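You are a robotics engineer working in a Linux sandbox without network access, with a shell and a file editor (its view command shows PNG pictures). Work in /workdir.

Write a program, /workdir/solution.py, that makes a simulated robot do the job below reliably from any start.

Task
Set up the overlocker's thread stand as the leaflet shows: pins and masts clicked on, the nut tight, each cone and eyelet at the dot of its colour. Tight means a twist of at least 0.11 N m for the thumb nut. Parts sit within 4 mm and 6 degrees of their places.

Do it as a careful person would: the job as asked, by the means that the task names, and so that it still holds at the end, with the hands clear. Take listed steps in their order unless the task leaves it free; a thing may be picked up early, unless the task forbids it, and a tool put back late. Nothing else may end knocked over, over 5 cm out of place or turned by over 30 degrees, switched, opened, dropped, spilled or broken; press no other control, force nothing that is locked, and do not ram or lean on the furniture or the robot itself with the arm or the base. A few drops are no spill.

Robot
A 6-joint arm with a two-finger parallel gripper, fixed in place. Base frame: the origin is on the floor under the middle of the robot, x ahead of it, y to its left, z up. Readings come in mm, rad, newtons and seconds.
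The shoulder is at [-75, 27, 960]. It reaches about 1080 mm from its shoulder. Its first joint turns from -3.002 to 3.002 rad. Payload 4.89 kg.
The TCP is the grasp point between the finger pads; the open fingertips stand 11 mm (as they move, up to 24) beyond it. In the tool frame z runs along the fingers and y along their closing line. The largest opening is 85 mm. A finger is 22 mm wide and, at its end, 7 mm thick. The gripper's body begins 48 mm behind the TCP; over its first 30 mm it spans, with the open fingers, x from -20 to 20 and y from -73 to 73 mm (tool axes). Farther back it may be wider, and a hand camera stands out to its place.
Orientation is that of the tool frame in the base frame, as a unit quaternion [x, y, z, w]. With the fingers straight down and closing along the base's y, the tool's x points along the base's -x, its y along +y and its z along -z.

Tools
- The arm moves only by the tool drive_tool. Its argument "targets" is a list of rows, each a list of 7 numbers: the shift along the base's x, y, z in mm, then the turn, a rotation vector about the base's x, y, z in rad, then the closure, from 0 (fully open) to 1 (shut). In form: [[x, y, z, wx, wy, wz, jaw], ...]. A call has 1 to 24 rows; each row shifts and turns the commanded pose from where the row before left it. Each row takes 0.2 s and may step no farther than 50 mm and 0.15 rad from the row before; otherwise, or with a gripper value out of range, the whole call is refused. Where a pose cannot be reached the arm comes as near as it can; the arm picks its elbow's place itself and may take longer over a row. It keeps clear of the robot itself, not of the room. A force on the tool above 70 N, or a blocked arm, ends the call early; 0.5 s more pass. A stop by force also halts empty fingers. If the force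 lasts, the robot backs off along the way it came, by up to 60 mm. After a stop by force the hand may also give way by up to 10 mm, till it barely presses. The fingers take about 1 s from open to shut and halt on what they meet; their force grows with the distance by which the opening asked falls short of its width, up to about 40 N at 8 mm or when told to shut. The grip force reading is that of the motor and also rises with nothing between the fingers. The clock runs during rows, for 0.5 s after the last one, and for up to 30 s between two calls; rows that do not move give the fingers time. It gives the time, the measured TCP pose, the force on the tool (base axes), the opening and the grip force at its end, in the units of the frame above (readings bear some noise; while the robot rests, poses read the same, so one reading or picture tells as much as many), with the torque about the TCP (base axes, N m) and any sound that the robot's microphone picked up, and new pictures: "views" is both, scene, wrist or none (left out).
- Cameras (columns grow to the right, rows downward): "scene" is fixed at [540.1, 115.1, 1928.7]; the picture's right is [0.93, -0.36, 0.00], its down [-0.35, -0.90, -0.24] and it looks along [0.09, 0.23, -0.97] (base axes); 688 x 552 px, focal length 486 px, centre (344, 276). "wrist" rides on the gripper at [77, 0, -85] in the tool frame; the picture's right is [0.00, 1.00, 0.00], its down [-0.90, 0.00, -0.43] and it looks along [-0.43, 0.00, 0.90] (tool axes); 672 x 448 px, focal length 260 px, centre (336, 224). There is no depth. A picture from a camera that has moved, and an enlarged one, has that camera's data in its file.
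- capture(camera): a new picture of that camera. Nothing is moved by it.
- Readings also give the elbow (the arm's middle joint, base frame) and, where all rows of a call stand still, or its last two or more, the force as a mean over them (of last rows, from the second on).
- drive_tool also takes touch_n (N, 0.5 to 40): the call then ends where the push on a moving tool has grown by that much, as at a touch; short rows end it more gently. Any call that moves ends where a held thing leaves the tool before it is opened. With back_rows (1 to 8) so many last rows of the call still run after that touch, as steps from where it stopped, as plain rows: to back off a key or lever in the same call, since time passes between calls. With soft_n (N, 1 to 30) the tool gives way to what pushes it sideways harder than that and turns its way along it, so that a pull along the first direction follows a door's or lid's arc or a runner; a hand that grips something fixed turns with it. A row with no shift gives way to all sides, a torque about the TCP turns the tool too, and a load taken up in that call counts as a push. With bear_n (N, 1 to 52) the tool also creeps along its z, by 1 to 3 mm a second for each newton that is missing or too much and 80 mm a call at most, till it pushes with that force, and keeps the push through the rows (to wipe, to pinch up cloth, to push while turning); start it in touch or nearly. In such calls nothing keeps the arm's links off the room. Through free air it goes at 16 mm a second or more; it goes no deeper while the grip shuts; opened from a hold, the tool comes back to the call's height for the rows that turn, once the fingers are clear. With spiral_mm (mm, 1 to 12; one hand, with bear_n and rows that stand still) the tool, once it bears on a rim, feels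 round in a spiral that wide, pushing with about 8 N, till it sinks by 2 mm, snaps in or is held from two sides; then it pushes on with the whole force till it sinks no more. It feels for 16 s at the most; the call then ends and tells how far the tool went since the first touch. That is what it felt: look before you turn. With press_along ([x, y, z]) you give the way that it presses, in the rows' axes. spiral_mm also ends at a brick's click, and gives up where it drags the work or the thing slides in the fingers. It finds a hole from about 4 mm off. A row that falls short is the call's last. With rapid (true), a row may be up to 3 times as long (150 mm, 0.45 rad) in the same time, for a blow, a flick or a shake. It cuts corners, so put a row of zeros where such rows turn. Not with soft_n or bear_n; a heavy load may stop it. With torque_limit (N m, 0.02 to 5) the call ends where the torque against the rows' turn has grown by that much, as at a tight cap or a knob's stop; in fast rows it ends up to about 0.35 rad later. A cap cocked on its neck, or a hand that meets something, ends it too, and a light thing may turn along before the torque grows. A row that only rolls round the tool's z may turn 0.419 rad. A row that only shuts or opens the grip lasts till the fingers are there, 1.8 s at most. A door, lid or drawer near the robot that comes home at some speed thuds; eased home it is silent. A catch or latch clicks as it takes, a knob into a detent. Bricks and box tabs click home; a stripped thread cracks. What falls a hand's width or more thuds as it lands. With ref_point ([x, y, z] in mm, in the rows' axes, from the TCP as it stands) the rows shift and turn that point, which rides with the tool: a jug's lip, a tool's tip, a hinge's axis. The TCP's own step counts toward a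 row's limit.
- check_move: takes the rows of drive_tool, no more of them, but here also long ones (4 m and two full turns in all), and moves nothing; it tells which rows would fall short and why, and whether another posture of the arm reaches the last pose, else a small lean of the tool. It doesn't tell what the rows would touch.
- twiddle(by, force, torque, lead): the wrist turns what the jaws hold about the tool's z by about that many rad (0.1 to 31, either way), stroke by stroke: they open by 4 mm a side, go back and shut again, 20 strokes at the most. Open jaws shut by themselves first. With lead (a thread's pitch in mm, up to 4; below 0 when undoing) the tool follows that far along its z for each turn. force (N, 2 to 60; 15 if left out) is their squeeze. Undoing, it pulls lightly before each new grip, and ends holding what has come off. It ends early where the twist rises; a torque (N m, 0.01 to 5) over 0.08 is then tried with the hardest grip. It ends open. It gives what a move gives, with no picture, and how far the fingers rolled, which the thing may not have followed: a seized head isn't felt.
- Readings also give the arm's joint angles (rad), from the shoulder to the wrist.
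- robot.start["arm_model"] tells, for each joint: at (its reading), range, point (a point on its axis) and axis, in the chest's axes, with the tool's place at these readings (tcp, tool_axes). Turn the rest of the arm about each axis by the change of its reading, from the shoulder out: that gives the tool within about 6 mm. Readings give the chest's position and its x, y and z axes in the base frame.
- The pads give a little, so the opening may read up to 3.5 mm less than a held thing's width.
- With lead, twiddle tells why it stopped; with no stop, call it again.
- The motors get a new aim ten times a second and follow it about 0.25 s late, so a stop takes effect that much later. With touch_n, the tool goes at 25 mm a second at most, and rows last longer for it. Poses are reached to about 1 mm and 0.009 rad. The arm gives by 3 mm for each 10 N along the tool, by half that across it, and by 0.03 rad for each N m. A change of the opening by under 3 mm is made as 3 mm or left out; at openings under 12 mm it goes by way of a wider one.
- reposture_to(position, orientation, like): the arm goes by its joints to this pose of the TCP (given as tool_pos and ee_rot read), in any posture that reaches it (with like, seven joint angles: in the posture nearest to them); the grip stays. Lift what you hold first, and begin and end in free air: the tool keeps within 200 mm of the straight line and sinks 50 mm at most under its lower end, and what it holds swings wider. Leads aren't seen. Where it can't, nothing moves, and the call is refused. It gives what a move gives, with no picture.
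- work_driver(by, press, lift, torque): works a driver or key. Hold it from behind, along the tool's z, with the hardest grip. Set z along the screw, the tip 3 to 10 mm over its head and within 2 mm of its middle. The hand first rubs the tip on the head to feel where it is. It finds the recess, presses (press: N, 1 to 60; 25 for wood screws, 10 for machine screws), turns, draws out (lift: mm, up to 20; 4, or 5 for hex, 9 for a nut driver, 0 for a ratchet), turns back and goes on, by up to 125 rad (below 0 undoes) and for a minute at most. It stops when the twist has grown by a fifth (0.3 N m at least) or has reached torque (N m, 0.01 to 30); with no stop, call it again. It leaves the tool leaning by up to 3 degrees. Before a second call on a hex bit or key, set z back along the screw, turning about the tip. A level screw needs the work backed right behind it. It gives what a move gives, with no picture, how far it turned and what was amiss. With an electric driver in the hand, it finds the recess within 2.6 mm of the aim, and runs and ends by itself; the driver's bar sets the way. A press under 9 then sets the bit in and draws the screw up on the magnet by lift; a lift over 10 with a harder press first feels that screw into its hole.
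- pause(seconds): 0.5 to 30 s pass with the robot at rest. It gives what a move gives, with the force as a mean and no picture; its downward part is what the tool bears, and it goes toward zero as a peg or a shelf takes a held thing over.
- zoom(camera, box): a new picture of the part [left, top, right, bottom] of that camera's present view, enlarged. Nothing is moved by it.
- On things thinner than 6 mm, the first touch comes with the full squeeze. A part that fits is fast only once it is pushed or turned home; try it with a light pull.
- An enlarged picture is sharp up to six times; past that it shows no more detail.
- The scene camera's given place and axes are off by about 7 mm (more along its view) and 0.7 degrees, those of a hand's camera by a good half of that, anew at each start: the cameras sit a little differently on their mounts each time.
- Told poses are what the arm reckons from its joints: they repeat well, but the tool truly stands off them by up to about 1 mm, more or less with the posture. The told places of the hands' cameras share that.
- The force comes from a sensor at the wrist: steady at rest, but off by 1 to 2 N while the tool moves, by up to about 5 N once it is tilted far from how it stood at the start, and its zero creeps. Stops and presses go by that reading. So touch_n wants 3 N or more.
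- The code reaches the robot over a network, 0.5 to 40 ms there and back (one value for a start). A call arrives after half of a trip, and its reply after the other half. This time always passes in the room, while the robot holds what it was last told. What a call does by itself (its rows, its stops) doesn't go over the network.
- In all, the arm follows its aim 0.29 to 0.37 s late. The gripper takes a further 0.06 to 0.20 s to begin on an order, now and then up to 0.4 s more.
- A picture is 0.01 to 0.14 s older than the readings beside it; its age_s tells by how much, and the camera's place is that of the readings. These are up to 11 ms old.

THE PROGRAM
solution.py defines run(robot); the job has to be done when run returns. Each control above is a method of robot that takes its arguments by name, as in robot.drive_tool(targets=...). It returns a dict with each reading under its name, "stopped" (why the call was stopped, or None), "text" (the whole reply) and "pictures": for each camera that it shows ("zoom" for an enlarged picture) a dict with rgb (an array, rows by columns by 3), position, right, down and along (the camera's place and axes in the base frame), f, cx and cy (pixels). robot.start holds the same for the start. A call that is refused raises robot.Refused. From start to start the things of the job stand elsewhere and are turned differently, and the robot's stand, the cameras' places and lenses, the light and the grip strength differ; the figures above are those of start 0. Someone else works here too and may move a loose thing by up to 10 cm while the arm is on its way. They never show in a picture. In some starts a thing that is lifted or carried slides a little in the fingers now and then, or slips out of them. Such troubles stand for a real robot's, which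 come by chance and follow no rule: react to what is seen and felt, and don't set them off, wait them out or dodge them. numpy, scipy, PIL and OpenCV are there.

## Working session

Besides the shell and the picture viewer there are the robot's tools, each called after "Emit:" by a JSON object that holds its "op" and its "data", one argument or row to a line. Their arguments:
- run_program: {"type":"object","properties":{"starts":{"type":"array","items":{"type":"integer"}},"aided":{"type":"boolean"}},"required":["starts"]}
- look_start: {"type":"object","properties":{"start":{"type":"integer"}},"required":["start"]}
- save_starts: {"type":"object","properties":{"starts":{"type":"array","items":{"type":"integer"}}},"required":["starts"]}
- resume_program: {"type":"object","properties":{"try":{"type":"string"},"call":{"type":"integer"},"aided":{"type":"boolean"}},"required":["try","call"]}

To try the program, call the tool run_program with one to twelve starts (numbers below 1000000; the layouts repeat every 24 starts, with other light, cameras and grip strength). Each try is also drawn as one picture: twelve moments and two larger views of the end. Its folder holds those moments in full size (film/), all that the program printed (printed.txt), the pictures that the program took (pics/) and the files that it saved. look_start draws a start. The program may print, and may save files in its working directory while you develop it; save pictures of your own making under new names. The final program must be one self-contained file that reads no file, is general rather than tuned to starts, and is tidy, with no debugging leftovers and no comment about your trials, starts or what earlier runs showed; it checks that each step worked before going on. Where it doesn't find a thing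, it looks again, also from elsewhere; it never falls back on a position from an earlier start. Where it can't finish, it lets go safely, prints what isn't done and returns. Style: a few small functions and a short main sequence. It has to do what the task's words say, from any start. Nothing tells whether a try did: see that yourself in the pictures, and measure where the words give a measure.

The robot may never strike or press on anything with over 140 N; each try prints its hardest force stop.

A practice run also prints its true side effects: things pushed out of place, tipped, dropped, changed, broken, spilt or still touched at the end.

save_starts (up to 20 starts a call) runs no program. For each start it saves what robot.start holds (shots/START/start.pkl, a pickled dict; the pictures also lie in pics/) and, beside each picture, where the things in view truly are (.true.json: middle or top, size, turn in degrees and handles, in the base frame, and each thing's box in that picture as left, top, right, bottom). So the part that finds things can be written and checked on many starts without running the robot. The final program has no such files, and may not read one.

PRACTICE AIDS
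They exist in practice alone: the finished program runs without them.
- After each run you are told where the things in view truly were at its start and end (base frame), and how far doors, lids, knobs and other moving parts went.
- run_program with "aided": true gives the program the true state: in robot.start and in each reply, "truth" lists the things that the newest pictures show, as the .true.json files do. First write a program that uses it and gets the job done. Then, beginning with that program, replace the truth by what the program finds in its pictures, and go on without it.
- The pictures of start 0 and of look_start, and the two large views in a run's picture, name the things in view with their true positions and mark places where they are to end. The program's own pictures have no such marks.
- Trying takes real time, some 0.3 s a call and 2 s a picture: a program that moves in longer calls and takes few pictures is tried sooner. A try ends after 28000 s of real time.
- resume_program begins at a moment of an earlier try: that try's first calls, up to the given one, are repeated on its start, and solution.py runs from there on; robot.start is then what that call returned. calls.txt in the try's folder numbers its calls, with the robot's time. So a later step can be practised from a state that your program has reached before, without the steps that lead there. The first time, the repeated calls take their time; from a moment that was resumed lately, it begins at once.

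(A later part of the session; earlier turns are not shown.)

```bash
cd /workdir && ls && wc -l src/*.py && ls runs | tail -20 && cat runs/034_start39/printed.txt | cut -c1-220 | head -150
```

```text
bak
build.py
dev
pics
runs
shots
solution.py
src
start0
   324 src/a_core.py
   433 src/b_vision.py
   210 src/c_room.py
   399 src/d_plan.py
   122 src/e_arm.py
   647 src/f_job.py
  2135 total
032_start73
032_start80
032_start83
032_start97
033_start12
033_start13
033_start14
033_start15
033_start16
033_start17
033_start18
033_start19
034_start20
034_start21
034_start22
034_start23
034_start36
034_start39
034_start41
034_start83
@call 0 clock 0.0 real 0 cpu 0
   base in [0.78 0.68]
   camera [-1.64  4.29 -0.39] [ 0.26  0.16 -0.15] base [711.16 601.08 741.28] [0.35 0.2  0.19 0.16 0.13 0.12 0.09 0.07]
   base in [0.78]
   look round [634.22 503.1  740.  ] call 35
   found blue cone 0.89 [424.06 765.67 796.03] 0 
   found green cone 0.86 [470.32 598.16 796.03] 0 
   found red cone 0.83 [597.52 713.65 796.03] 0 
   found yellow cone 0.81 [341.67 833.52 796.03] 0 
   found guide bar 0.72 [655.18 261.66 747.28] 0 
   found cone holder 0.91 [765.47  86.04 757.13] 0 
   found cone holder 0.90 [802.52 439.31 757.13] 0 
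   found cone holder 0.90 [821.85 -38.66 757.13] 0 
   found cone holder 0.90 [793.64 314.64 757.13] 0 
   found long mast 0.79 [984.56 217.46 753.35] 96 
   found mast extension 0.80 [870.27 121.82 797.28] 0 
   found thumb nut 0.90 [962.65  80.3  749.08] 0 
   found spool pin 0.84 [418.41 437.96 749.9 ] 98 
   found spool pin 0.84 [507.43 374.35 749.9 ] 98 
   found spool pin 0.82 [332.85 687.77 749.9 ] 98 
   found spool pin 0.73 [200.02 669.1  749.9 ] 98 
@call 35 clock 74.2 real 254 cpu 57
   base 0.96 [ 0.1  -0.3  -0.02]
   base 0.98 [-0.65  0.39 -0.  ]
   slide [-21.21 -21.93   0.  ] None [5.8, 6.5, 0.4] [0.13, -0.11, 0.4]
   base 0.98 [1.47 0.7  1.34]
@call 49 clock 133.7 real 288 cpu 60
   examine spool pin 0.89 [418.41 437.96 749.9 ] moved [0. 0. 0.] 
   plan spool pin cost 286 w 8 askew 0.0 up 1 seat False lean 49->50 q [ 0.7   0.96  1.15  1.27  1.68 -0.09] -> [1.16 0.96 1.14 1.49 2.24 2.42]
   confirm spool pin 0.79 [-0.22  0.16] 
   grip 7.6 slip [-0.52 -0.04  0.45] [ 0.11  0.3  -0.13] force [0.3, -2.1, 3.8]
   route 14 nodes of 153 least 22 lows [29 21 46 40 38 41 50]
   down [ 0.09 -0.07  0.01]
@call 64 clock 183.4 real 358 cpu 80
   examine spool pin 0.87 [347.92 577.39 774.28] moved [ 0.  -1.5  0. ] 
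   plan spool pin cost 48 w 8 askew 0.0 up 1 seat True lean 30->30 q [1.07 0.76 1.42 1.88 2.01 2.18] -> [ 0.61  1.17  0.78  2.47  1.53 -0.07]
   confirm spool pin 0.88 [-0.19  0.38] 
   grip 7.6 slip [-0.28  0.21 -0.1 ] [-0.3  -0.05  0.2 ] force [-0.7, -0.7, 0.5]
   route 18 nodes of 1123 least 16 lows [30 20 46 42 42 43 46 52 62]
   hold 0.77 slide -1.1 105
   base 0.99 [-0.6   0.32 -0.19]
   touch [-0.57  0.1   6.94] [-1.7, 1.4, -1.9] [-0.01, -0.33, -0.14]
      bear [769.0, 666.7, 820.6] [-7.8, -1.6, 22.2] [-0.08, -0.15, -0.13] None
   pressed [-0.07  0.1  -0.86] [-5.5, -0.3, 9.0] snap
   base 0.99 [0.07 0.22 0.09]
   confirm spool pin 0.75 [-0.5   0.02] 
@call 84 clock 238.9 real 445 cpu 105
   follow spool pin 0.47 bare 0.47
   examine spool pin 0.86 [331.35 687.77 749.9 ] moved [-1.5  0.   0. ] 
   plan spool pin cost 317 w 8 askew 0.0 up 1 seat False lean 44->55 q [0.78 0.93 1.29 1.86 0.88 1.04] -> [1.18 1.07 0.97 1.31 2.28 2.5 ]
   follow spool pin 0.67 bare 0.50
   confirm spool pin 0.85 [-0.5   0.07] 
   grip 7.6 slip [-0.44 -0.4   0.29] [-0.03 -0.04  0.19] force [0.8, -0.5, 1.8]
   route 11 nodes of 118 least 10 lows [28 48 25 25 47 24]
   down [-0.88  0.42 -0.69]
@call 99 clock 289.6 real 510 cpu 124
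   examine spool pin 0.90 [348.93 599.09 774.28] moved [ 1.5 -1.5  0. ] 
   plan spool pin cost 2 w 8 askew 0.0 up 1 seat True lean 5->5 q [ 0.92  0.69  1.56  2.17  1.58 -0.12] -> [0.56 1.22 0.53 1.75 1.48 1.72]
   follow spool pin 0.69 bare 0.52
   confirm spool pin 0.89 [-0.46  0.17] 
   grip 7.6 slip [-0.2   0.23  0.01] [-0.03  0.01  0.06] force [0.1, -0.4, 1.2]
   route 18 nodes of 1216 least 16 lows [30 33 66 36 37 69 69 69 68]
   hold 0.89 slide -1.3 29
   base 0.94 [ 0.11 -1.49  0.31]
   touch [-0.24 -0.15  6.  ] [-0.4, -0.5, 0.6] [0.04, -0.04, -0.01]
      bear [726.7, 604.5, 801.4] [-5.0, -3.2, 24.4] [-0.11, 0.19, 0.0] None
   pressed [-0.34 -0.15 -1.4 ] [-1.6, -1.3, 9.7] snap
   base 0.98 [ 0.19  0.78 -0.08]
   confirm spool pin 0.84 [-0.17  0.2 ] 
@call 120 clock 343.1 real 578 cpu 141
   examine spool pin 0.84 [198.52 669.1  749.9 ] moved [0. 0. 0.] 
   plan spool pin cost 419 w 8 askew 5.0 up -0 seat False lean 10->2 q [1.18 0.79 1.41 2.03 1.61 1.18] -> [ 1.23  0.91  1.22  2.14  1.6  -1.91]
   confirm spool pin 0.87 [-0.04 -0.07] 
   grip 7.9 slip [-0.33 -0.57 -0.55] [ 0.36  0.12 -0.23] force [-0.3, -0.1, 0.9]
   route 11 nodes of 77 least 25 lows [34 31 29 28 26 25]
   down [0.46 0.4  0.18]
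@call 136 clock 398.7 real 650 cpu 160
   examine spool pin 0.86 [201.41 765.43 749.9 ] moved [ 0. -3.  0.] 
   plan spool pin cost 280 w 8 askew 0.0 up 1 seat False lean 44->55 q [ 1.01  1.11  0.88  1.5   0.97 -2.32] -> [0.93 1.02 1.06 1.38 0.86 0.65]
   confirm spool pin 0.72 [ 1.98 -0.65] 
   grip 7.9 slip [-0.14  0.69  0.19] [ 0.17 -0.06 -0.04] force [1.0, -0.8, 3.7]
   route 11 nodes of 63 least 20 lows [36 31 25 19 18 25]
   down [ 0.23  0.   -1.25]
@call 152 clock 444.1 real 706 cpu 171
   examine spool pin 0.90 [199.77 705.   774.28] moved [-1.5  0.   0. ] 
   plan spool pin cost 1 w 8 askew 0.0 up 1 seat True lean 5->5 q [ 1.19  0.79  1.37  2.08  1.58 -0.12] -> [ 0.56  1.03  0.86  1.81  1.58 -0.13]
   confirm spool pin 0.88 [ 0.06 -0.12] 
   grip 7.9 slip [-0.05 -0.28  0.21] [ 0.13  0.29 -0.31] force [-0.4, -0.9, 1.2]
   route 18 nodes of 637 least 16 lows [30 31 32 33 33 34 35 35 35]
   hold 0.87 slide -0.9 30
   base 0.98 [ 0.71  0.42 -0.21]
   touch [-0.7  -0.16  6.12] [-0.6, -0.8, 1.4] [0.13, -0.08, 0.0]
      bear [681.7, 543.4, 801.5] [-5.4, -3.7, 24.0] [-0.02, 0.12, 0.01] None
   pressed [-0.6  -0.26 -1.08] [-1.6, -0.9, 7.5] snap
   base 0.99 [-0.72  0.06  0.15]
   confirm spool pin 0.82 [-0.39 -0.08] 
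@call 172 clock 486.1 real 764 cpu 182
   examine spool pin 0.86 [507.43 374.35 749.9 ] moved [0. 0. 0.] 
   examine guide bar 0.98 [655.18 260.16 747.28] moved [0. 0. 0.] 
   drag spool pin at [505.51 375.38 780.15] along [-0.21 -0.37 -0.91] by [ 0. 45.  0.]
   dragged [505.2 419.9 785.9] [-1.0, -6.6, 10.3] None
   look round [506.97 419.13 749.9 ] call 194
      sighting white [516.97 404.13 757.28] 0.50
      fit spool pin 0.86 [521.49 412.68 756.73]
   sought spool pin 0.86 [502.39 386.39 751.  ] slant 100 
   settled [502.39 386.39 749.9 ] slant 98 astray False seat False 
      on seat spool pin [0.66 0.7  0.69]
      on seat spool pin [0.65 0.7 ]
      on seat spool pin [0.7  0.66]
@call 194 clock 541.4 real 829 cpu 195
   follow guide bar 0.58 bare 0.11
   examine spool pin 0.89 [502.39 384.89 749.9 ] moved [ 0.  -1.5  0. ] 
   examine guide bar 0.96 [655.44 260.54 747.28] moved [0. 0. 0.] 
   drag spool pin at [501.32 387.32 780.15] along [-0.21 -0.37 -0.91] by [45.  0.  0.]
   dragged [546.4 387.3 778.4] [0.7, -1.5, 3.2] None
   look round [547.17 385.5  749.9 ] call 216
      sighting white [522.17 400.5  757.28] 0.51
      fit spool pin 0.84 [530.67 408.68 756.02]
   sought spool pin 0.84 [509.5  383.89 750.86] slant 99 
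   settled [509.5  383.89 749.9 ] slant 98 astray False seat False 
      on seat spool pin [0.68 0.76 0.58 0.74]
      on seat spool pin [0.59]
      on seat spool pin []
@call 216 clock 600.1 real 889 cpu 209
   look round [509.5  383.89 749.9 ] call 227
      sighting white [524.5  403.89 757.28] 0.52
      fit spool pin 0.86 [530.65 409.18 755.13]
   sought spool pin 0.86 [509.46 384.36 750.26] slant 98 
   settled [509.46 384.36 749.9 ] slant 98 astray False seat False 
      on seat spool pin [0.65 0.68 0.71]
      on seat spool pin [0.65]
      on seat spool pin [0.66]
   follow guide bar 0.59 bare 0.12
   examine spool pin 0.86 [509.46 382.86 749.9 ] moved [ 0.  -1.5  0. ] 
   examine guide bar 0.97 [655.77 259.06 747.28] moved [ 0.  -1.5  0. ] 
   drag spool pin at [510.09 383.29 780.15] along [-0.21 -0.37 -0.91] by [45.  0.  0.]
   dragged [554.9 382.5 777.5] [0.3, -1.5, 2.0] None
   look round [553.16 383.64 749.9 ] call 248
   follow guide bar 0.57 bare 0.11
      sighting white [528.16 398.64 757.28] 0.49
      fit spool pin 0.84 [538.19 407.1  755.17]
   sought spool pin 0.84 [515.67 383.37 750.86] slant 98 
   settled [515.67 383.37 749.9 ] slant 98 astray False seat False 
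      on seat spool pin [0.21 0.73 0.6  0.71]
      on seat spool pin [0.7]
      on seat spool pin [0.46]
@call 248 clock 687.8 real 985 cpu 231
   look round [515.67 383.37 749.9 ] call 259
      sighting white [530.67 398.37 757.28] 0.52
      fit spool pin 0.85 [537.84 406.68 756.02]
```

```bash
cd /workdir && cat src/d_plan.py
```

```text
# ---------------------------------------------------------------- planning

TIP_GAP, TIGHT, ROOMY = 1.8, 3.0, 25.0   # gaps: of fingertips over the table, the least elsewhere, on the way
STRADDLE, RELEASE = 18.0, 12.0           # how much wider than a thing the fingers are before and after holding it
MOST_LEAN = 75.0                         # degrees from straight down
MESH, SPAN = 32.0, 9                     # of the lattice on which ways are found: its spacing, and cells to each side
DRAG = 45.0                              # how far a thing is drawn at a time, where it cannot be taken
MOST_SLIDE = 42.0                        # how far the base may be drawn toward the robot
HOVER = 16.0                             # how far over its seat a part is looked at


def gap(pose, boxes, points, rounded=False):
    """The distance, up to ROOMY, between a cloud of points and boxes, or cylinders, that ride on a pose."""
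    local = pose[:3, :3].T @ points.T - (pose[:3, 3] @ pose[:3, :3])[:, None]
    if rounded:
        local[0], local[1] = np.sqrt(local[0] ** 2 + local[1] ** 2), 0
    low, high = boxes[:, 0, :, None], boxes[:, 1, :, None]
    local = local[:, ((local > low.min(0) - ROOMY) & (local < high.max(0) + ROOMY)).all(0)]
    outside = np.maximum(np.maximum(low - local, local - high), 0)
    return np.sqrt((outside ** 2).sum(1).min(initial=ROOMY ** 2))


def posture_cost(joints):
    """Grows with the tool's lean and toward the ends of the joints' travel; infinite beyond them."""
    lean = np.arccos(np.clip(-skeleton(joints)[-1][..., 2, 2], -1, 1)) / DEG
    margin = np.minimum(joints - JOINT_LOW, JOINT_HIGH - joints)
    cost = lean ** 2 / 80 + (np.maximum(0.3 - margin, 0) * [0, 0, 90, 30, 30, 20]).sum(-1) + abs(joints[..., 5])
    return np.where((margin > 0).all(-1), cost, np.inf)


def cheapest(costs, surcharge):
    """The least total and its index; the costly surcharge is only worked out where it can matter."""
    best = np.inf, None
    for index in np.argsort(costs):
        if costs[index] >= best[0]:
            break
        best = min(best, (costs[index] + surcharge(index), index), key=lambda t: t[0])
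    return best


class Obstacles:
    """The clutter and the things that the arm has to stay clear of."""

    def __init__(self, room, without=None):
        self.room, self.level = room, room.level
        self.points = np.concatenate([room.clutter, [[0, 0, 0]]] + [t.points for t in room.known if t is not without])
        self.tree = cKDTree(self.points)
        self.above = cache(lambda floor: self.points[self.points[:, 2] > floor + 0.5])

    def clearance(self, joints, opening, floor=None, load=None):
        """The least gap round the arm, its hand and its load; the fingertips may come down to a floor."""
        bend, first, second, third, tool = skeleton(joints)
        limbs = np.linspace([bend, first, second, third], [first, second, third, tool[:3, 3] - 115 * tool[:3, 2]], 16)
        limb_gaps = np.minimum(self.tree.query(limbs, distance_upper_bound=80)[0], limbs[..., 2] - self.level)
        boxes = hand_boxes(opening)
        corners = apply(tool, box_corners(boxes))
        heights = corners[..., 2].min(1) - (floor or self.level)
        if floor:
            fingers = boxes[:, 1, 2] > 0
            heights[fingers] = np.where(heights[fingers] > 1, ROOMY, 0)
        gaps = [(limb_gaps - [50, 48, 45, 40]).min(), heights.min(), segment_distance(corners, bend, first).min() - 42,
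                gap(tool, boxes, self.above(round(floor or self.level, 1)))]
        if load:
            part, pose = load[0], tool @ load[1]
            gaps += [gap(pose, part.boxes, self.points, rounded=not part.sides),
                     apply(pose, part.points)[:, 2].min() - self.level]
        return min(gaps)

    def crowding(self, tool, openings, rise, floor):
        """The cost of working at a pose that the tool comes straight down to from rise above."""
        joints = joints_for(raised(tool, np.linspace(0, rise, int(rise / 22) + 2)))
        if np.isinf(posture_cost(joints)).any():
            return np.inf
        least = 15.0
        for step, opening in [(joints[0], openings[0])] + [(step, openings[1]) for step in joints]:
            least = min(least, self.clearance(step, opening, floor))
            if least < TIGHT:
                return np.inf
        return (15 - least) ** 2 / 3

    def lattice(self, start, goal, load):
        """Postures beside, above and below the direct way: their joints, points of the hand, and a toll per mm."""
        probes = np.array([[0, 0, 24], [95, 0, -100], [0, 70, -50], [0, -70, -50], [0, 0, -HAND]])
        if load:
            probes = np.r_[probes, apply(load[1], box_corners(load[0].boxes).reshape(-1, 3)[:8])]
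        fine = apply(skeleton(np.linspace(start, goal, 30))[-1], probes)
        direct = skeleton(np.linspace(start, goal, int(norm(np.diff(fine, axis=0)).max(1).sum() / MESH) + 2))[-1]
        heading = (direct[-1] - direct[0])[:3, 3] * [1, 1, 0]
        aside = unit(cross(UP, heading) if norm(heading) > 60 else (direct[0, :3, 3] - SHOULDER) * [1, 1, 0])
        span = np.arange(-SPAN, SPAN + 1) * MESH
        tools = frame(span[:, None, None] * aside + span[:, None] * UP) @ direct[:, None, None]
        joints, points = joints_for(tools), apply(tools, probes)
        lowest = points[..., 2].min(-1)
        if load:
            below = apply(tools @ load[1], load[0].middle)[..., 0, :]
            below[..., 2] = lowest
            toll = 1 + self.room.peril(below)
        else:
            toll = 1 + np.maximum(self.level + 140 - lowest, 0) / 50
        low, high = np.min([JOINT_LOW, start, goal], 0) - 0.01, np.max([JOINT_HIGH, start, goal], 0) + 0.01
        toll[((joints < low) | (joints > high)).any(-1) | (lowest < self.level - 10)] = np.inf
        return joints, points, toll

    def ray(self, joints, way, opening, load):
        """Joint angles and gaps along a straight line from a posture, for as far as it is clear."""
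        leg = joints_for(frame(np.outer(np.arange(0, 150, 6), way)) @ skeleton(joints)[-1])
        gaps = np.array([self.clearance(stop, opening, load=load) for stop in leg])
        clear = np.isfinite(posture_cost(leg)) & (gaps >= np.minimum(np.maximum.accumulate(gaps), 1.5))
        count = 1 + np.cumprod(clear[1:]).sum()
        return leg[:count], gaps[:count]

    def way_out(self, joints, opening, load):
        """Joint angles along that straight line from a posture on which there is the most room."""
        ways = [unit(np.array(way)) for way in product((-1, 0, 1), (-1, 0, 1), (1, 0)) if any(way)]
        return max((self.ray(joints, way, opening, load) for way in ways), key=lambda ray: ray[1].sum())[0]

    def route(self, start, goal, opening, load=None):
        """Joint angles along a clear way from start to goal, if need be with a straight way out and in."""
        with suppress(Setback):
            return self.lattice_route(start, goal, opening, load)
        out, back = self.way_out(start, opening, load), self.way_out(goal, opening, load)[::-1]
        return np.concatenate([out, self.lattice_route(out[-1], back[0], opening, load), back])

    def lattice_route(self, start, goal, opening, load):
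        """Joint angles along the cheapest clear way over the lattice; a load is kept low and out of peril."""
        joints, points, toll = self.lattice(start, goal, load)
        first, last = (0, SPAN, SPAN), (len(joints) - 1, SPAN, SPAN)
        to_go = 1.5 * norm(points - points[last]).max(-1)
        room_at = cache(lambda node: self.clearance(joints[node], opening, load=load))
        frontier, parents = [(0.0, 0.0, first, first, 0.0)], {}
        while last not in parents:
            if not frontier:
                raise Setback("the arm finds no clear way")
            _, cost, node, parent, unchecked = heappop(frontier)
            if node in parents:
                continue
            if unchecked:
                least = room_at(node)
                if least > 1 and least + room_at(parent) < unchecked:
                    stops = np.linspace(joints[parent], joints[node], int(unchecked / max(least, 8)) + 2)[1:-1]
                    least = min([least] + [self.clearance(stop, opening, load=load) for stop in stops])
                if least > 1:
                    cost += unchecked * ((ROOMY - least) / 5) ** 2
                    heappush(frontier, (cost + to_go[node], cost, node, parent, 0.0))
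                continue
            parents[node] = parent
            near = np.array(list(product((0, 1), (-1, 0, 1), (-1, 0, 1)))) + node
            near = tuple(near[((near >= 0) & (near < toll.shape)).all(1)].T)
            lengths = norm(points[near] - points[node]).max(-1) + 1
            totals = np.where(abs(joints[near] - joints[node]).max(-1) < 0.8, cost + lengths * toll[near], np.inf)
            for other, total, length in zip(zip(*near), totals, lengths):
                if total < np.inf and other not in parents:
                    heappush(frontier, (total + to_go[other], total, other, node, length))
        nodes = [last]
        while nodes[-1] != first:
            nodes.append(parents[nodes[-1]])
        print(f"   route {len(nodes)} nodes of {len(parents)} least {min(map(room_at, nodes)):.0f} lows {np.int32([points[n][:, 2].min() - self.level for n in nodes[::-2]])}") if load else 0  #DEV
        return np.concatenate([np.linspace(joints[a], joints[b], 7)[1:] for a, b in pairwise(nodes[::-1])])

    def passages(self, tool, entries, opening, load):
        """The least gap and the joint angles along each entry that the arm can follow to a pose."""
        for entry in entries:
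            leg = joints_for(entry @ tool)
            if np.isfinite(posture_cost(leg)).all():
                least = min(self.clearance(joints, opening, load=load) for joints in leg[::3])
                if least > TIGHT:
                    yield least, leg


def entries_to(room, seat):
    """Motions that bring a part to a covered seat: from the front, along the row, or swung round the shoulder."""
    if not seat.covered:
        return []
    x, left_to_go = seat.place[0], np.linspace(1, 0, 40)
    shifts = np.array([[0, -75, 20], [0, -40, 20], [195 - x, 0, 0], [-195 - x, 0, 0]]) @ room.base.pose[:3, :3].T
    here = (room.seat_pose(seat)[:3, 3] - SHOULDER) * [1, 1, 0]
    swings = np.arcsin(cross(unit(here), unit(here + shifts[2:]))[:, 2])
    return ([frame(np.outer(left_to_go, shift)) for shift in shifts]
            + [frame(SHOULDER) @ turn(UP, left_to_go * swing) @ frame(-SHOULDER) for swing in swings])


def viewpoints(target, leans, distances):
    """Tool poses from which the hand's camera has the target in plain sight, past the fingers."""
    sight = unit(np.array([-0.18, 0, 1]))
    return np.array([frame(target) @ turn(UP, yaw * DEG) @ turn(EY, (180 + lean) * DEG)
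                     @ frame(-CAMERA[:3, 3] - distance * sight)
                     for yaw, lean, distance in product(range(0, 360, 20), leans, distances)])


@dataclass
class Move:
    """How a thing is taken and where it is put."""
    cost: float
    pick: np.ndarray      # the tool's pose as it takes the thing
    grasp: np.ndarray     # the tool's pose in the thing's frame
    width: float
    askew: float          # how much wider the thing may be for not lying square to the fingers
    floor: float          # the level that the fingertips may come down to
    goal: np.ndarray = None
    seat: Seat = None


@dataclass
class Goals:
    """Poses in which a thing may be put, each with a cost."""
    poses: np.ndarray
    costs: np.ndarray
    ceiling: float = 0.0  # the height from which the thing has to come straight down
    lean: float = MOST_LEAN
    entries: list = ()


def rise_over(tool, opening, points):
    """How far the tool has to go up for its fingertips to be above these points."""
    return points[:, 2].max() - apply(tool, box_corners(hand_boxes(opening)))[..., 2].min() + 14


def deepest_bite(thing, height, width, axis):
    """How far the fingertips may reach past a grip, so that they stay off the table once the thing is turned up."""
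    above, down, across = (height, -axis[2], axis[0]) if thing.slant < 150 else (width / 2, abs(axis[0]), axis[2])
    return 16 if thing.slant < 1 or down < 0.25 else np.clip((above - TIP_GAP - 11 * abs(across)) / down, 4, 16)


def grasps(thing, floor, skews, rolls):
    """Ways to take a thing from over a floor, with the hand square to it but for a skew and a roll in degrees."""
    part = thing.part
    sides = turn(UP, np.array([0, np.pi])) if part.sides == 1 else [np.eye(4)]
    poses = thing.pose @ part.spins()
    poses = poses[abs(poses[:, 2, 1]) < np.clip(abs(poses[:, 2, 1]).min() + 0.01, 0.12, 0.5)]
    for (rank, (height, width)), side, pose, skew, roll in product(enumerate(part.grips), sides, poses, skews, rolls):
        station, askew = frame([0, 0, height]) @ side, 0.5 * (abs(skew) + abs(roll))
        pivot, tip = frame((pose @ station)[:3, 3]), fingertip(width)
        squared = pivot @ turn(UP, skew * DEG) @ inv(pivot) @ pose @ turn(UP, roll * DEG)
        depth = pivot[2, 3] - floor - TIP_GAP - abs(squared[2, 1]) * ((width + askew + STRADDLE) / 2 + 7)
        for pitched in station @ turn(EY, np.arange(0, 360, 5) * DEG):
            up = (squared @ pitched)[2, :3]
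            if up[2] < -np.cos(MOST_LEAN * DEG) and depth > 3:
                bite = deepest_bite(thing, height, width, pitched[2, :3])
                centre, lowest = np.array([0, 0, tip - bite]), np.array([-11 * np.clip(6 * up[0], -1, 1), 0, tip])
                grasp = pitched @ frame(max(1 - depth / dot(centre - lowest, up), 0) * (centre - lowest) - centre)
                cost = 6 * rank + 5 * askew + 16 - bite + max(part.middle[2] - 15 - height, 0)
                yield Move(cost, squared @ grasp, grasp, width, askew, floor)


def best_goal(obstacles, part, grasp, width, goals):
    """The cost and the pose of the goal to which a part, so grasped, is best brought."""
    tools = goals.poses @ grasp
    costs = goals.costs + posture_cost(joints_for(tools))
    costs[(tools[:, 2, 2] > -np.cos((goals.lean + 1) * DEG)) | (abs(tools[:, 2, 1]) > 0.12)] = np.inf

    def crowding(k):
        points = apply(goals.poses[k], part.points)
        rise = max(rise_over(tools[k], width, points), goals.ceiling - goals.poses[k, 2, 3], HOVER)
        cost = obstacles.crowding(tools[k], (width, width + RELEASE), rise, points[:, 2].min())
        if goals.entries and np.isfinite(cost):
            hover = raised(tools[k], goals.ceiling - goals.poses[k, 2, 3])
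            if not any(least > 8 for least, _ in obstacles.passages(hover, goals.entries, width, (part, inv(grasp)))):
                return np.inf
        return cost

    cost, k = cheapest(costs, crowding)
    return cost, None if k is None else goals.poses[k]


def plan_move(room, thing, goals, skews=(0,), rolls=(0,)):
    """The best way to take a thing to one of the goals, or None."""
    part, obstacles, points = thing.part, Obstacles(room, without=thing), thing.points
    floors = [max(points[:, 2].min(), room.level)]
    if room.off_plate(points).min() < 30 and abs(floors[0] - room.level - PLATE) > 0.5:
        floors.append(room.level + PLATE)
    moves, endings = [move for floor in floors for move in grasps(thing, floor, skews, rolls)], {}

    def ending(move):
        key = move.grasp.round(1).tobytes()
        if key not in endings:
            fits = all(gap(move.grasp, hand_boxes(move.width + spare), part.points) > 1 for spare in (5, STRADDLE))
            endings[key] = best_goal(obstacles, part, move.grasp, move.width, goals) if fits else (np.inf, None)
        return endings[key]

    def surcharge(k):
        move = moves[k]
        opening = move.width + move.askew + STRADDLE
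        if gap(move.pick, hand_boxes(opening), points) < 1:
            return np.inf
        rise = max(rise_over(move.pick, opening, points), 40)
        cost = obstacles.crowding(move.pick, (move.width, opening), rise, move.floor)
        return cost if np.isinf(cost) else cost + ending(move)[0]

    picks = np.array([move.pick for move in moves]).reshape(-1, 4, 4)
    cost, k = cheapest([move.cost for move in moves] + posture_cost(joints_for(picks)), surcharge)
    return None if k is None else replace(moves[k], cost=cost, goal=ending(moves[k])[1])


def plan_touch(room, thing, spots, shifts, leans=(0,)):
    """The tool pose that best puts the shut fingertips on one of some spots of a thing, and the best shift from there.

    The shifts are given with a cost each; the earlier spots are preferred.
    """
    obstacles, options = Obstacles(room, without=thing), []
    for (rank, spot), (shift, cost), yaw, lean in product(enumerate(spots), shifts, range(0, 360, 30), leans):
        tip = np.array([11 * np.sign(lean), 0, fingertip(0)])
        tool = frame(spot) @ turn(UP, yaw * DEG) @ turn(EY, (180 - lean) * DEG) @ frame(-tip)
        options.append((cost + 5 * rank, tool, shift, spot[2] - 2))

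    def crowding(k):
        _, tool, shift, floor = options[k]
        return sum(obstacles.crowding(frame(share * shift) @ tool, (0, 0), 30, floor) for share in (0, 0.5, 1)) / 3

    costs, tools, shifts, _ = map(np.array, zip(*options))
    _, k = cheapest(costs + posture_cost(joints_for(tools)), crowding)
    if k is None:
        raise Setback(f"the fingers cannot get at the {thing.part.name}")
    return tools[k], shifts[k]


def plan_drag(room, thing):
    """Where to touch a thing, and how to shift it toward open table; a bar on its side is tipped over."""
    points, tree = thing.points, Obstacles(room, without=thing).tree
    line = apply(thing.pose, np.outer([0, 0.3, -0.3], EX * 256 if thing.part is BAR else UP * thing.part.radius))
    line += thing.middle - line[0]
    spots = [points[np.argmax(points[:, 2] - norm((points - place)[:, :2]))] for place in line]
    shifts = DRAG * turn(UP, np.arange(0, 360, 30) * DEG)[:, :3, 0]
    if thing.part is BAR and abs(thing.pose[2, 1]) > 0.7:
        shifts = DRAG * unit(thing.pose[None, :3, 2] * [-1, -1, 0])
    spare = [np.mean([np.sqrt(tree.query(points + share * shift)[0].clip(0, 40)) for share in (0.2, 0.5, 1)])
             for shift in shifts]
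    costs = 60 * (room.peril(thing.middle + shifts) / 4 - spare)
    return plan_touch(room, thing, spots, sorted(zip(shifts, costs), key=lambda t: t[1])[:3], (0, 25, 50, 65))


def plan_slide(room):
    """A tool pose for holding the base by its post, if there is room, and a shift that brings the post within reach."""
    obstacles, inward = Obstacles(room, without=room.base), (SHOULDER - room.post[:3, 3]) * [1, 1, 0]
    tools = raised(room.post, fingertip(POST_WIDTH) + 3) @ MAST.spins() @ turn(EY, np.pi)
    _, k = cheapest(posture_cost(joints_for(tools)),
                    lambda k: obstacles.crowding(tools[k], (POST_WIDTH, POST_WIDTH + STRADDLE), 35, room.post[2, 3]))
    angles = np.arange(-40, 41, 10) * DEG
    lengths = np.minimum((norm(inward) - NUT_REACH + 12) / np.cos(angles), MOST_SLIDE)
    shifts = lengths[:, None] * (turn(UP, angles)[:, :3, :3] @ unit(inward))
    points = np.concatenate([thing.points for thing in room.loose])
    gaps = np.array([room.off_plate(points - shift).min(initial=12) for shift in shifts])
    return None if k is None else tools[k], shifts[np.argmin(norm(inward - shifts) + lengths / 2 - 2 * gaps)]


def free_spots(room, thing, tilt):
    """Goals at which a thing can rest with room round it and within easy reach."""
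    rest = thing.part.resting(tilt, 0)
    spots = room.spots * [1, 1, 0] + room.level * UP
    spare = cKDTree(Obstacles(room, without=thing).points[:, :2]).query(spots[:, :2])[0]
    spare -= norm(apply(rest, thing.part.points)[:, :2]).max()
    costs = (norm(spots - thing.middle) / 20 + np.maximum(75 - spare, 0) + 6 * room.peril(spots + 50 * UP)
             + np.maximum(abs(norm((spots - SHOULDER)[:, :2]) - EASY_REACH) - 90, 0) / 4)
    costs[spare < 25] = np.inf
    if tilt == thing.tilt and tilt % 180 == 0:
        costs[norm((spots - thing.middle)[:, :2]) < 40] = np.inf
    chosen = []
    while len(chosen) < 8 and np.isfinite(costs.min()):
        chosen.append((spots[costs.argmin()], costs.min()))
        costs[norm(spots - chosen[-1][0]) < 60] = np.inf
    if not chosen:
        raise Setback("the table has no free spot")
    sides = turn(UP, np.array([0, np.pi] if tilt % 180 else [0.0]))
    turns = (turn(UP, np.arange(0, 360, 20) * DEG)[:, None] @ rest @ sides).reshape(-1, 4, 4)
    return Goals(np.concatenate([frame(spot) @ turns for spot, _ in chosen]),
                 np.repeat([cost for _, cost in chosen], len(turns)))


def lies_well(obstacles, part, pose):
    """Tells if a leaning hand has room to stand a part up from where it lies."""
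    heading = np.arctan2(pose[1, 2], pose[0, 2])
    joints = joints_for(frame(apply(pose, part.middle)[0] + 22 * UP) @ turn(UP, heading) @ turn(EY, 230 * DEG))
    return pose[2, 2] > -0.5 and posture_cost(joints) < 50 and obstacles.clearance(joints, 40, obstacles.level) > 12


def places_to_lay(room, thing):
    goals, obstacles = free_spots(room, thing, thing.part.rests[1]), Obstacles(room, without=thing)
    goals.costs += [140 if lies_well(obstacles, thing.part, pose) else np.inf for pose in goals.poses]
    return goals


def seat_goals(room, seat):
    """Goals for a part on its seat, each way round that it fits."""
    part, home = seat.part, room.seat_pose(seat)
    poses = np.concatenate([raised(home, slide) @ part.spins() for slide in part.slides])
    return Goals(poses, 4 * (poses[:, 2, 3] - home[2, 3]), home[2, 3] + part.depth + HOVER, part.lean,
                 entries_to(room, seat))


def plan(room, thing, seat):
    """The next move of a thing: to its seat, else upright within easy reach, else to lie where it can be stood up."""
    move = thing.upright and not room.is_astray(thing) and plan_move(room, thing, seat_goals(room, seat))
    if move:
        return replace(move, seat=seat)
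    move = plan_move(room, thing, free_spots(room, thing, 0))
    if not (thing.upright or thing.part is BAR or move and lies_well(Obstacles(room, thing), thing.part, thing.pose)):
        goals = places_to_lay(room, thing)
        move = min(filter(None, [move, plan_move(room, thing, goals)]), key=lambda move: move.cost, default=None)
        move = move or plan_move(room, thing, goals, (0, -12, 12, -24, 24), (0, -10, 10, -20, 20))
    return move and replace(move, cost=move.cost + 200)
```

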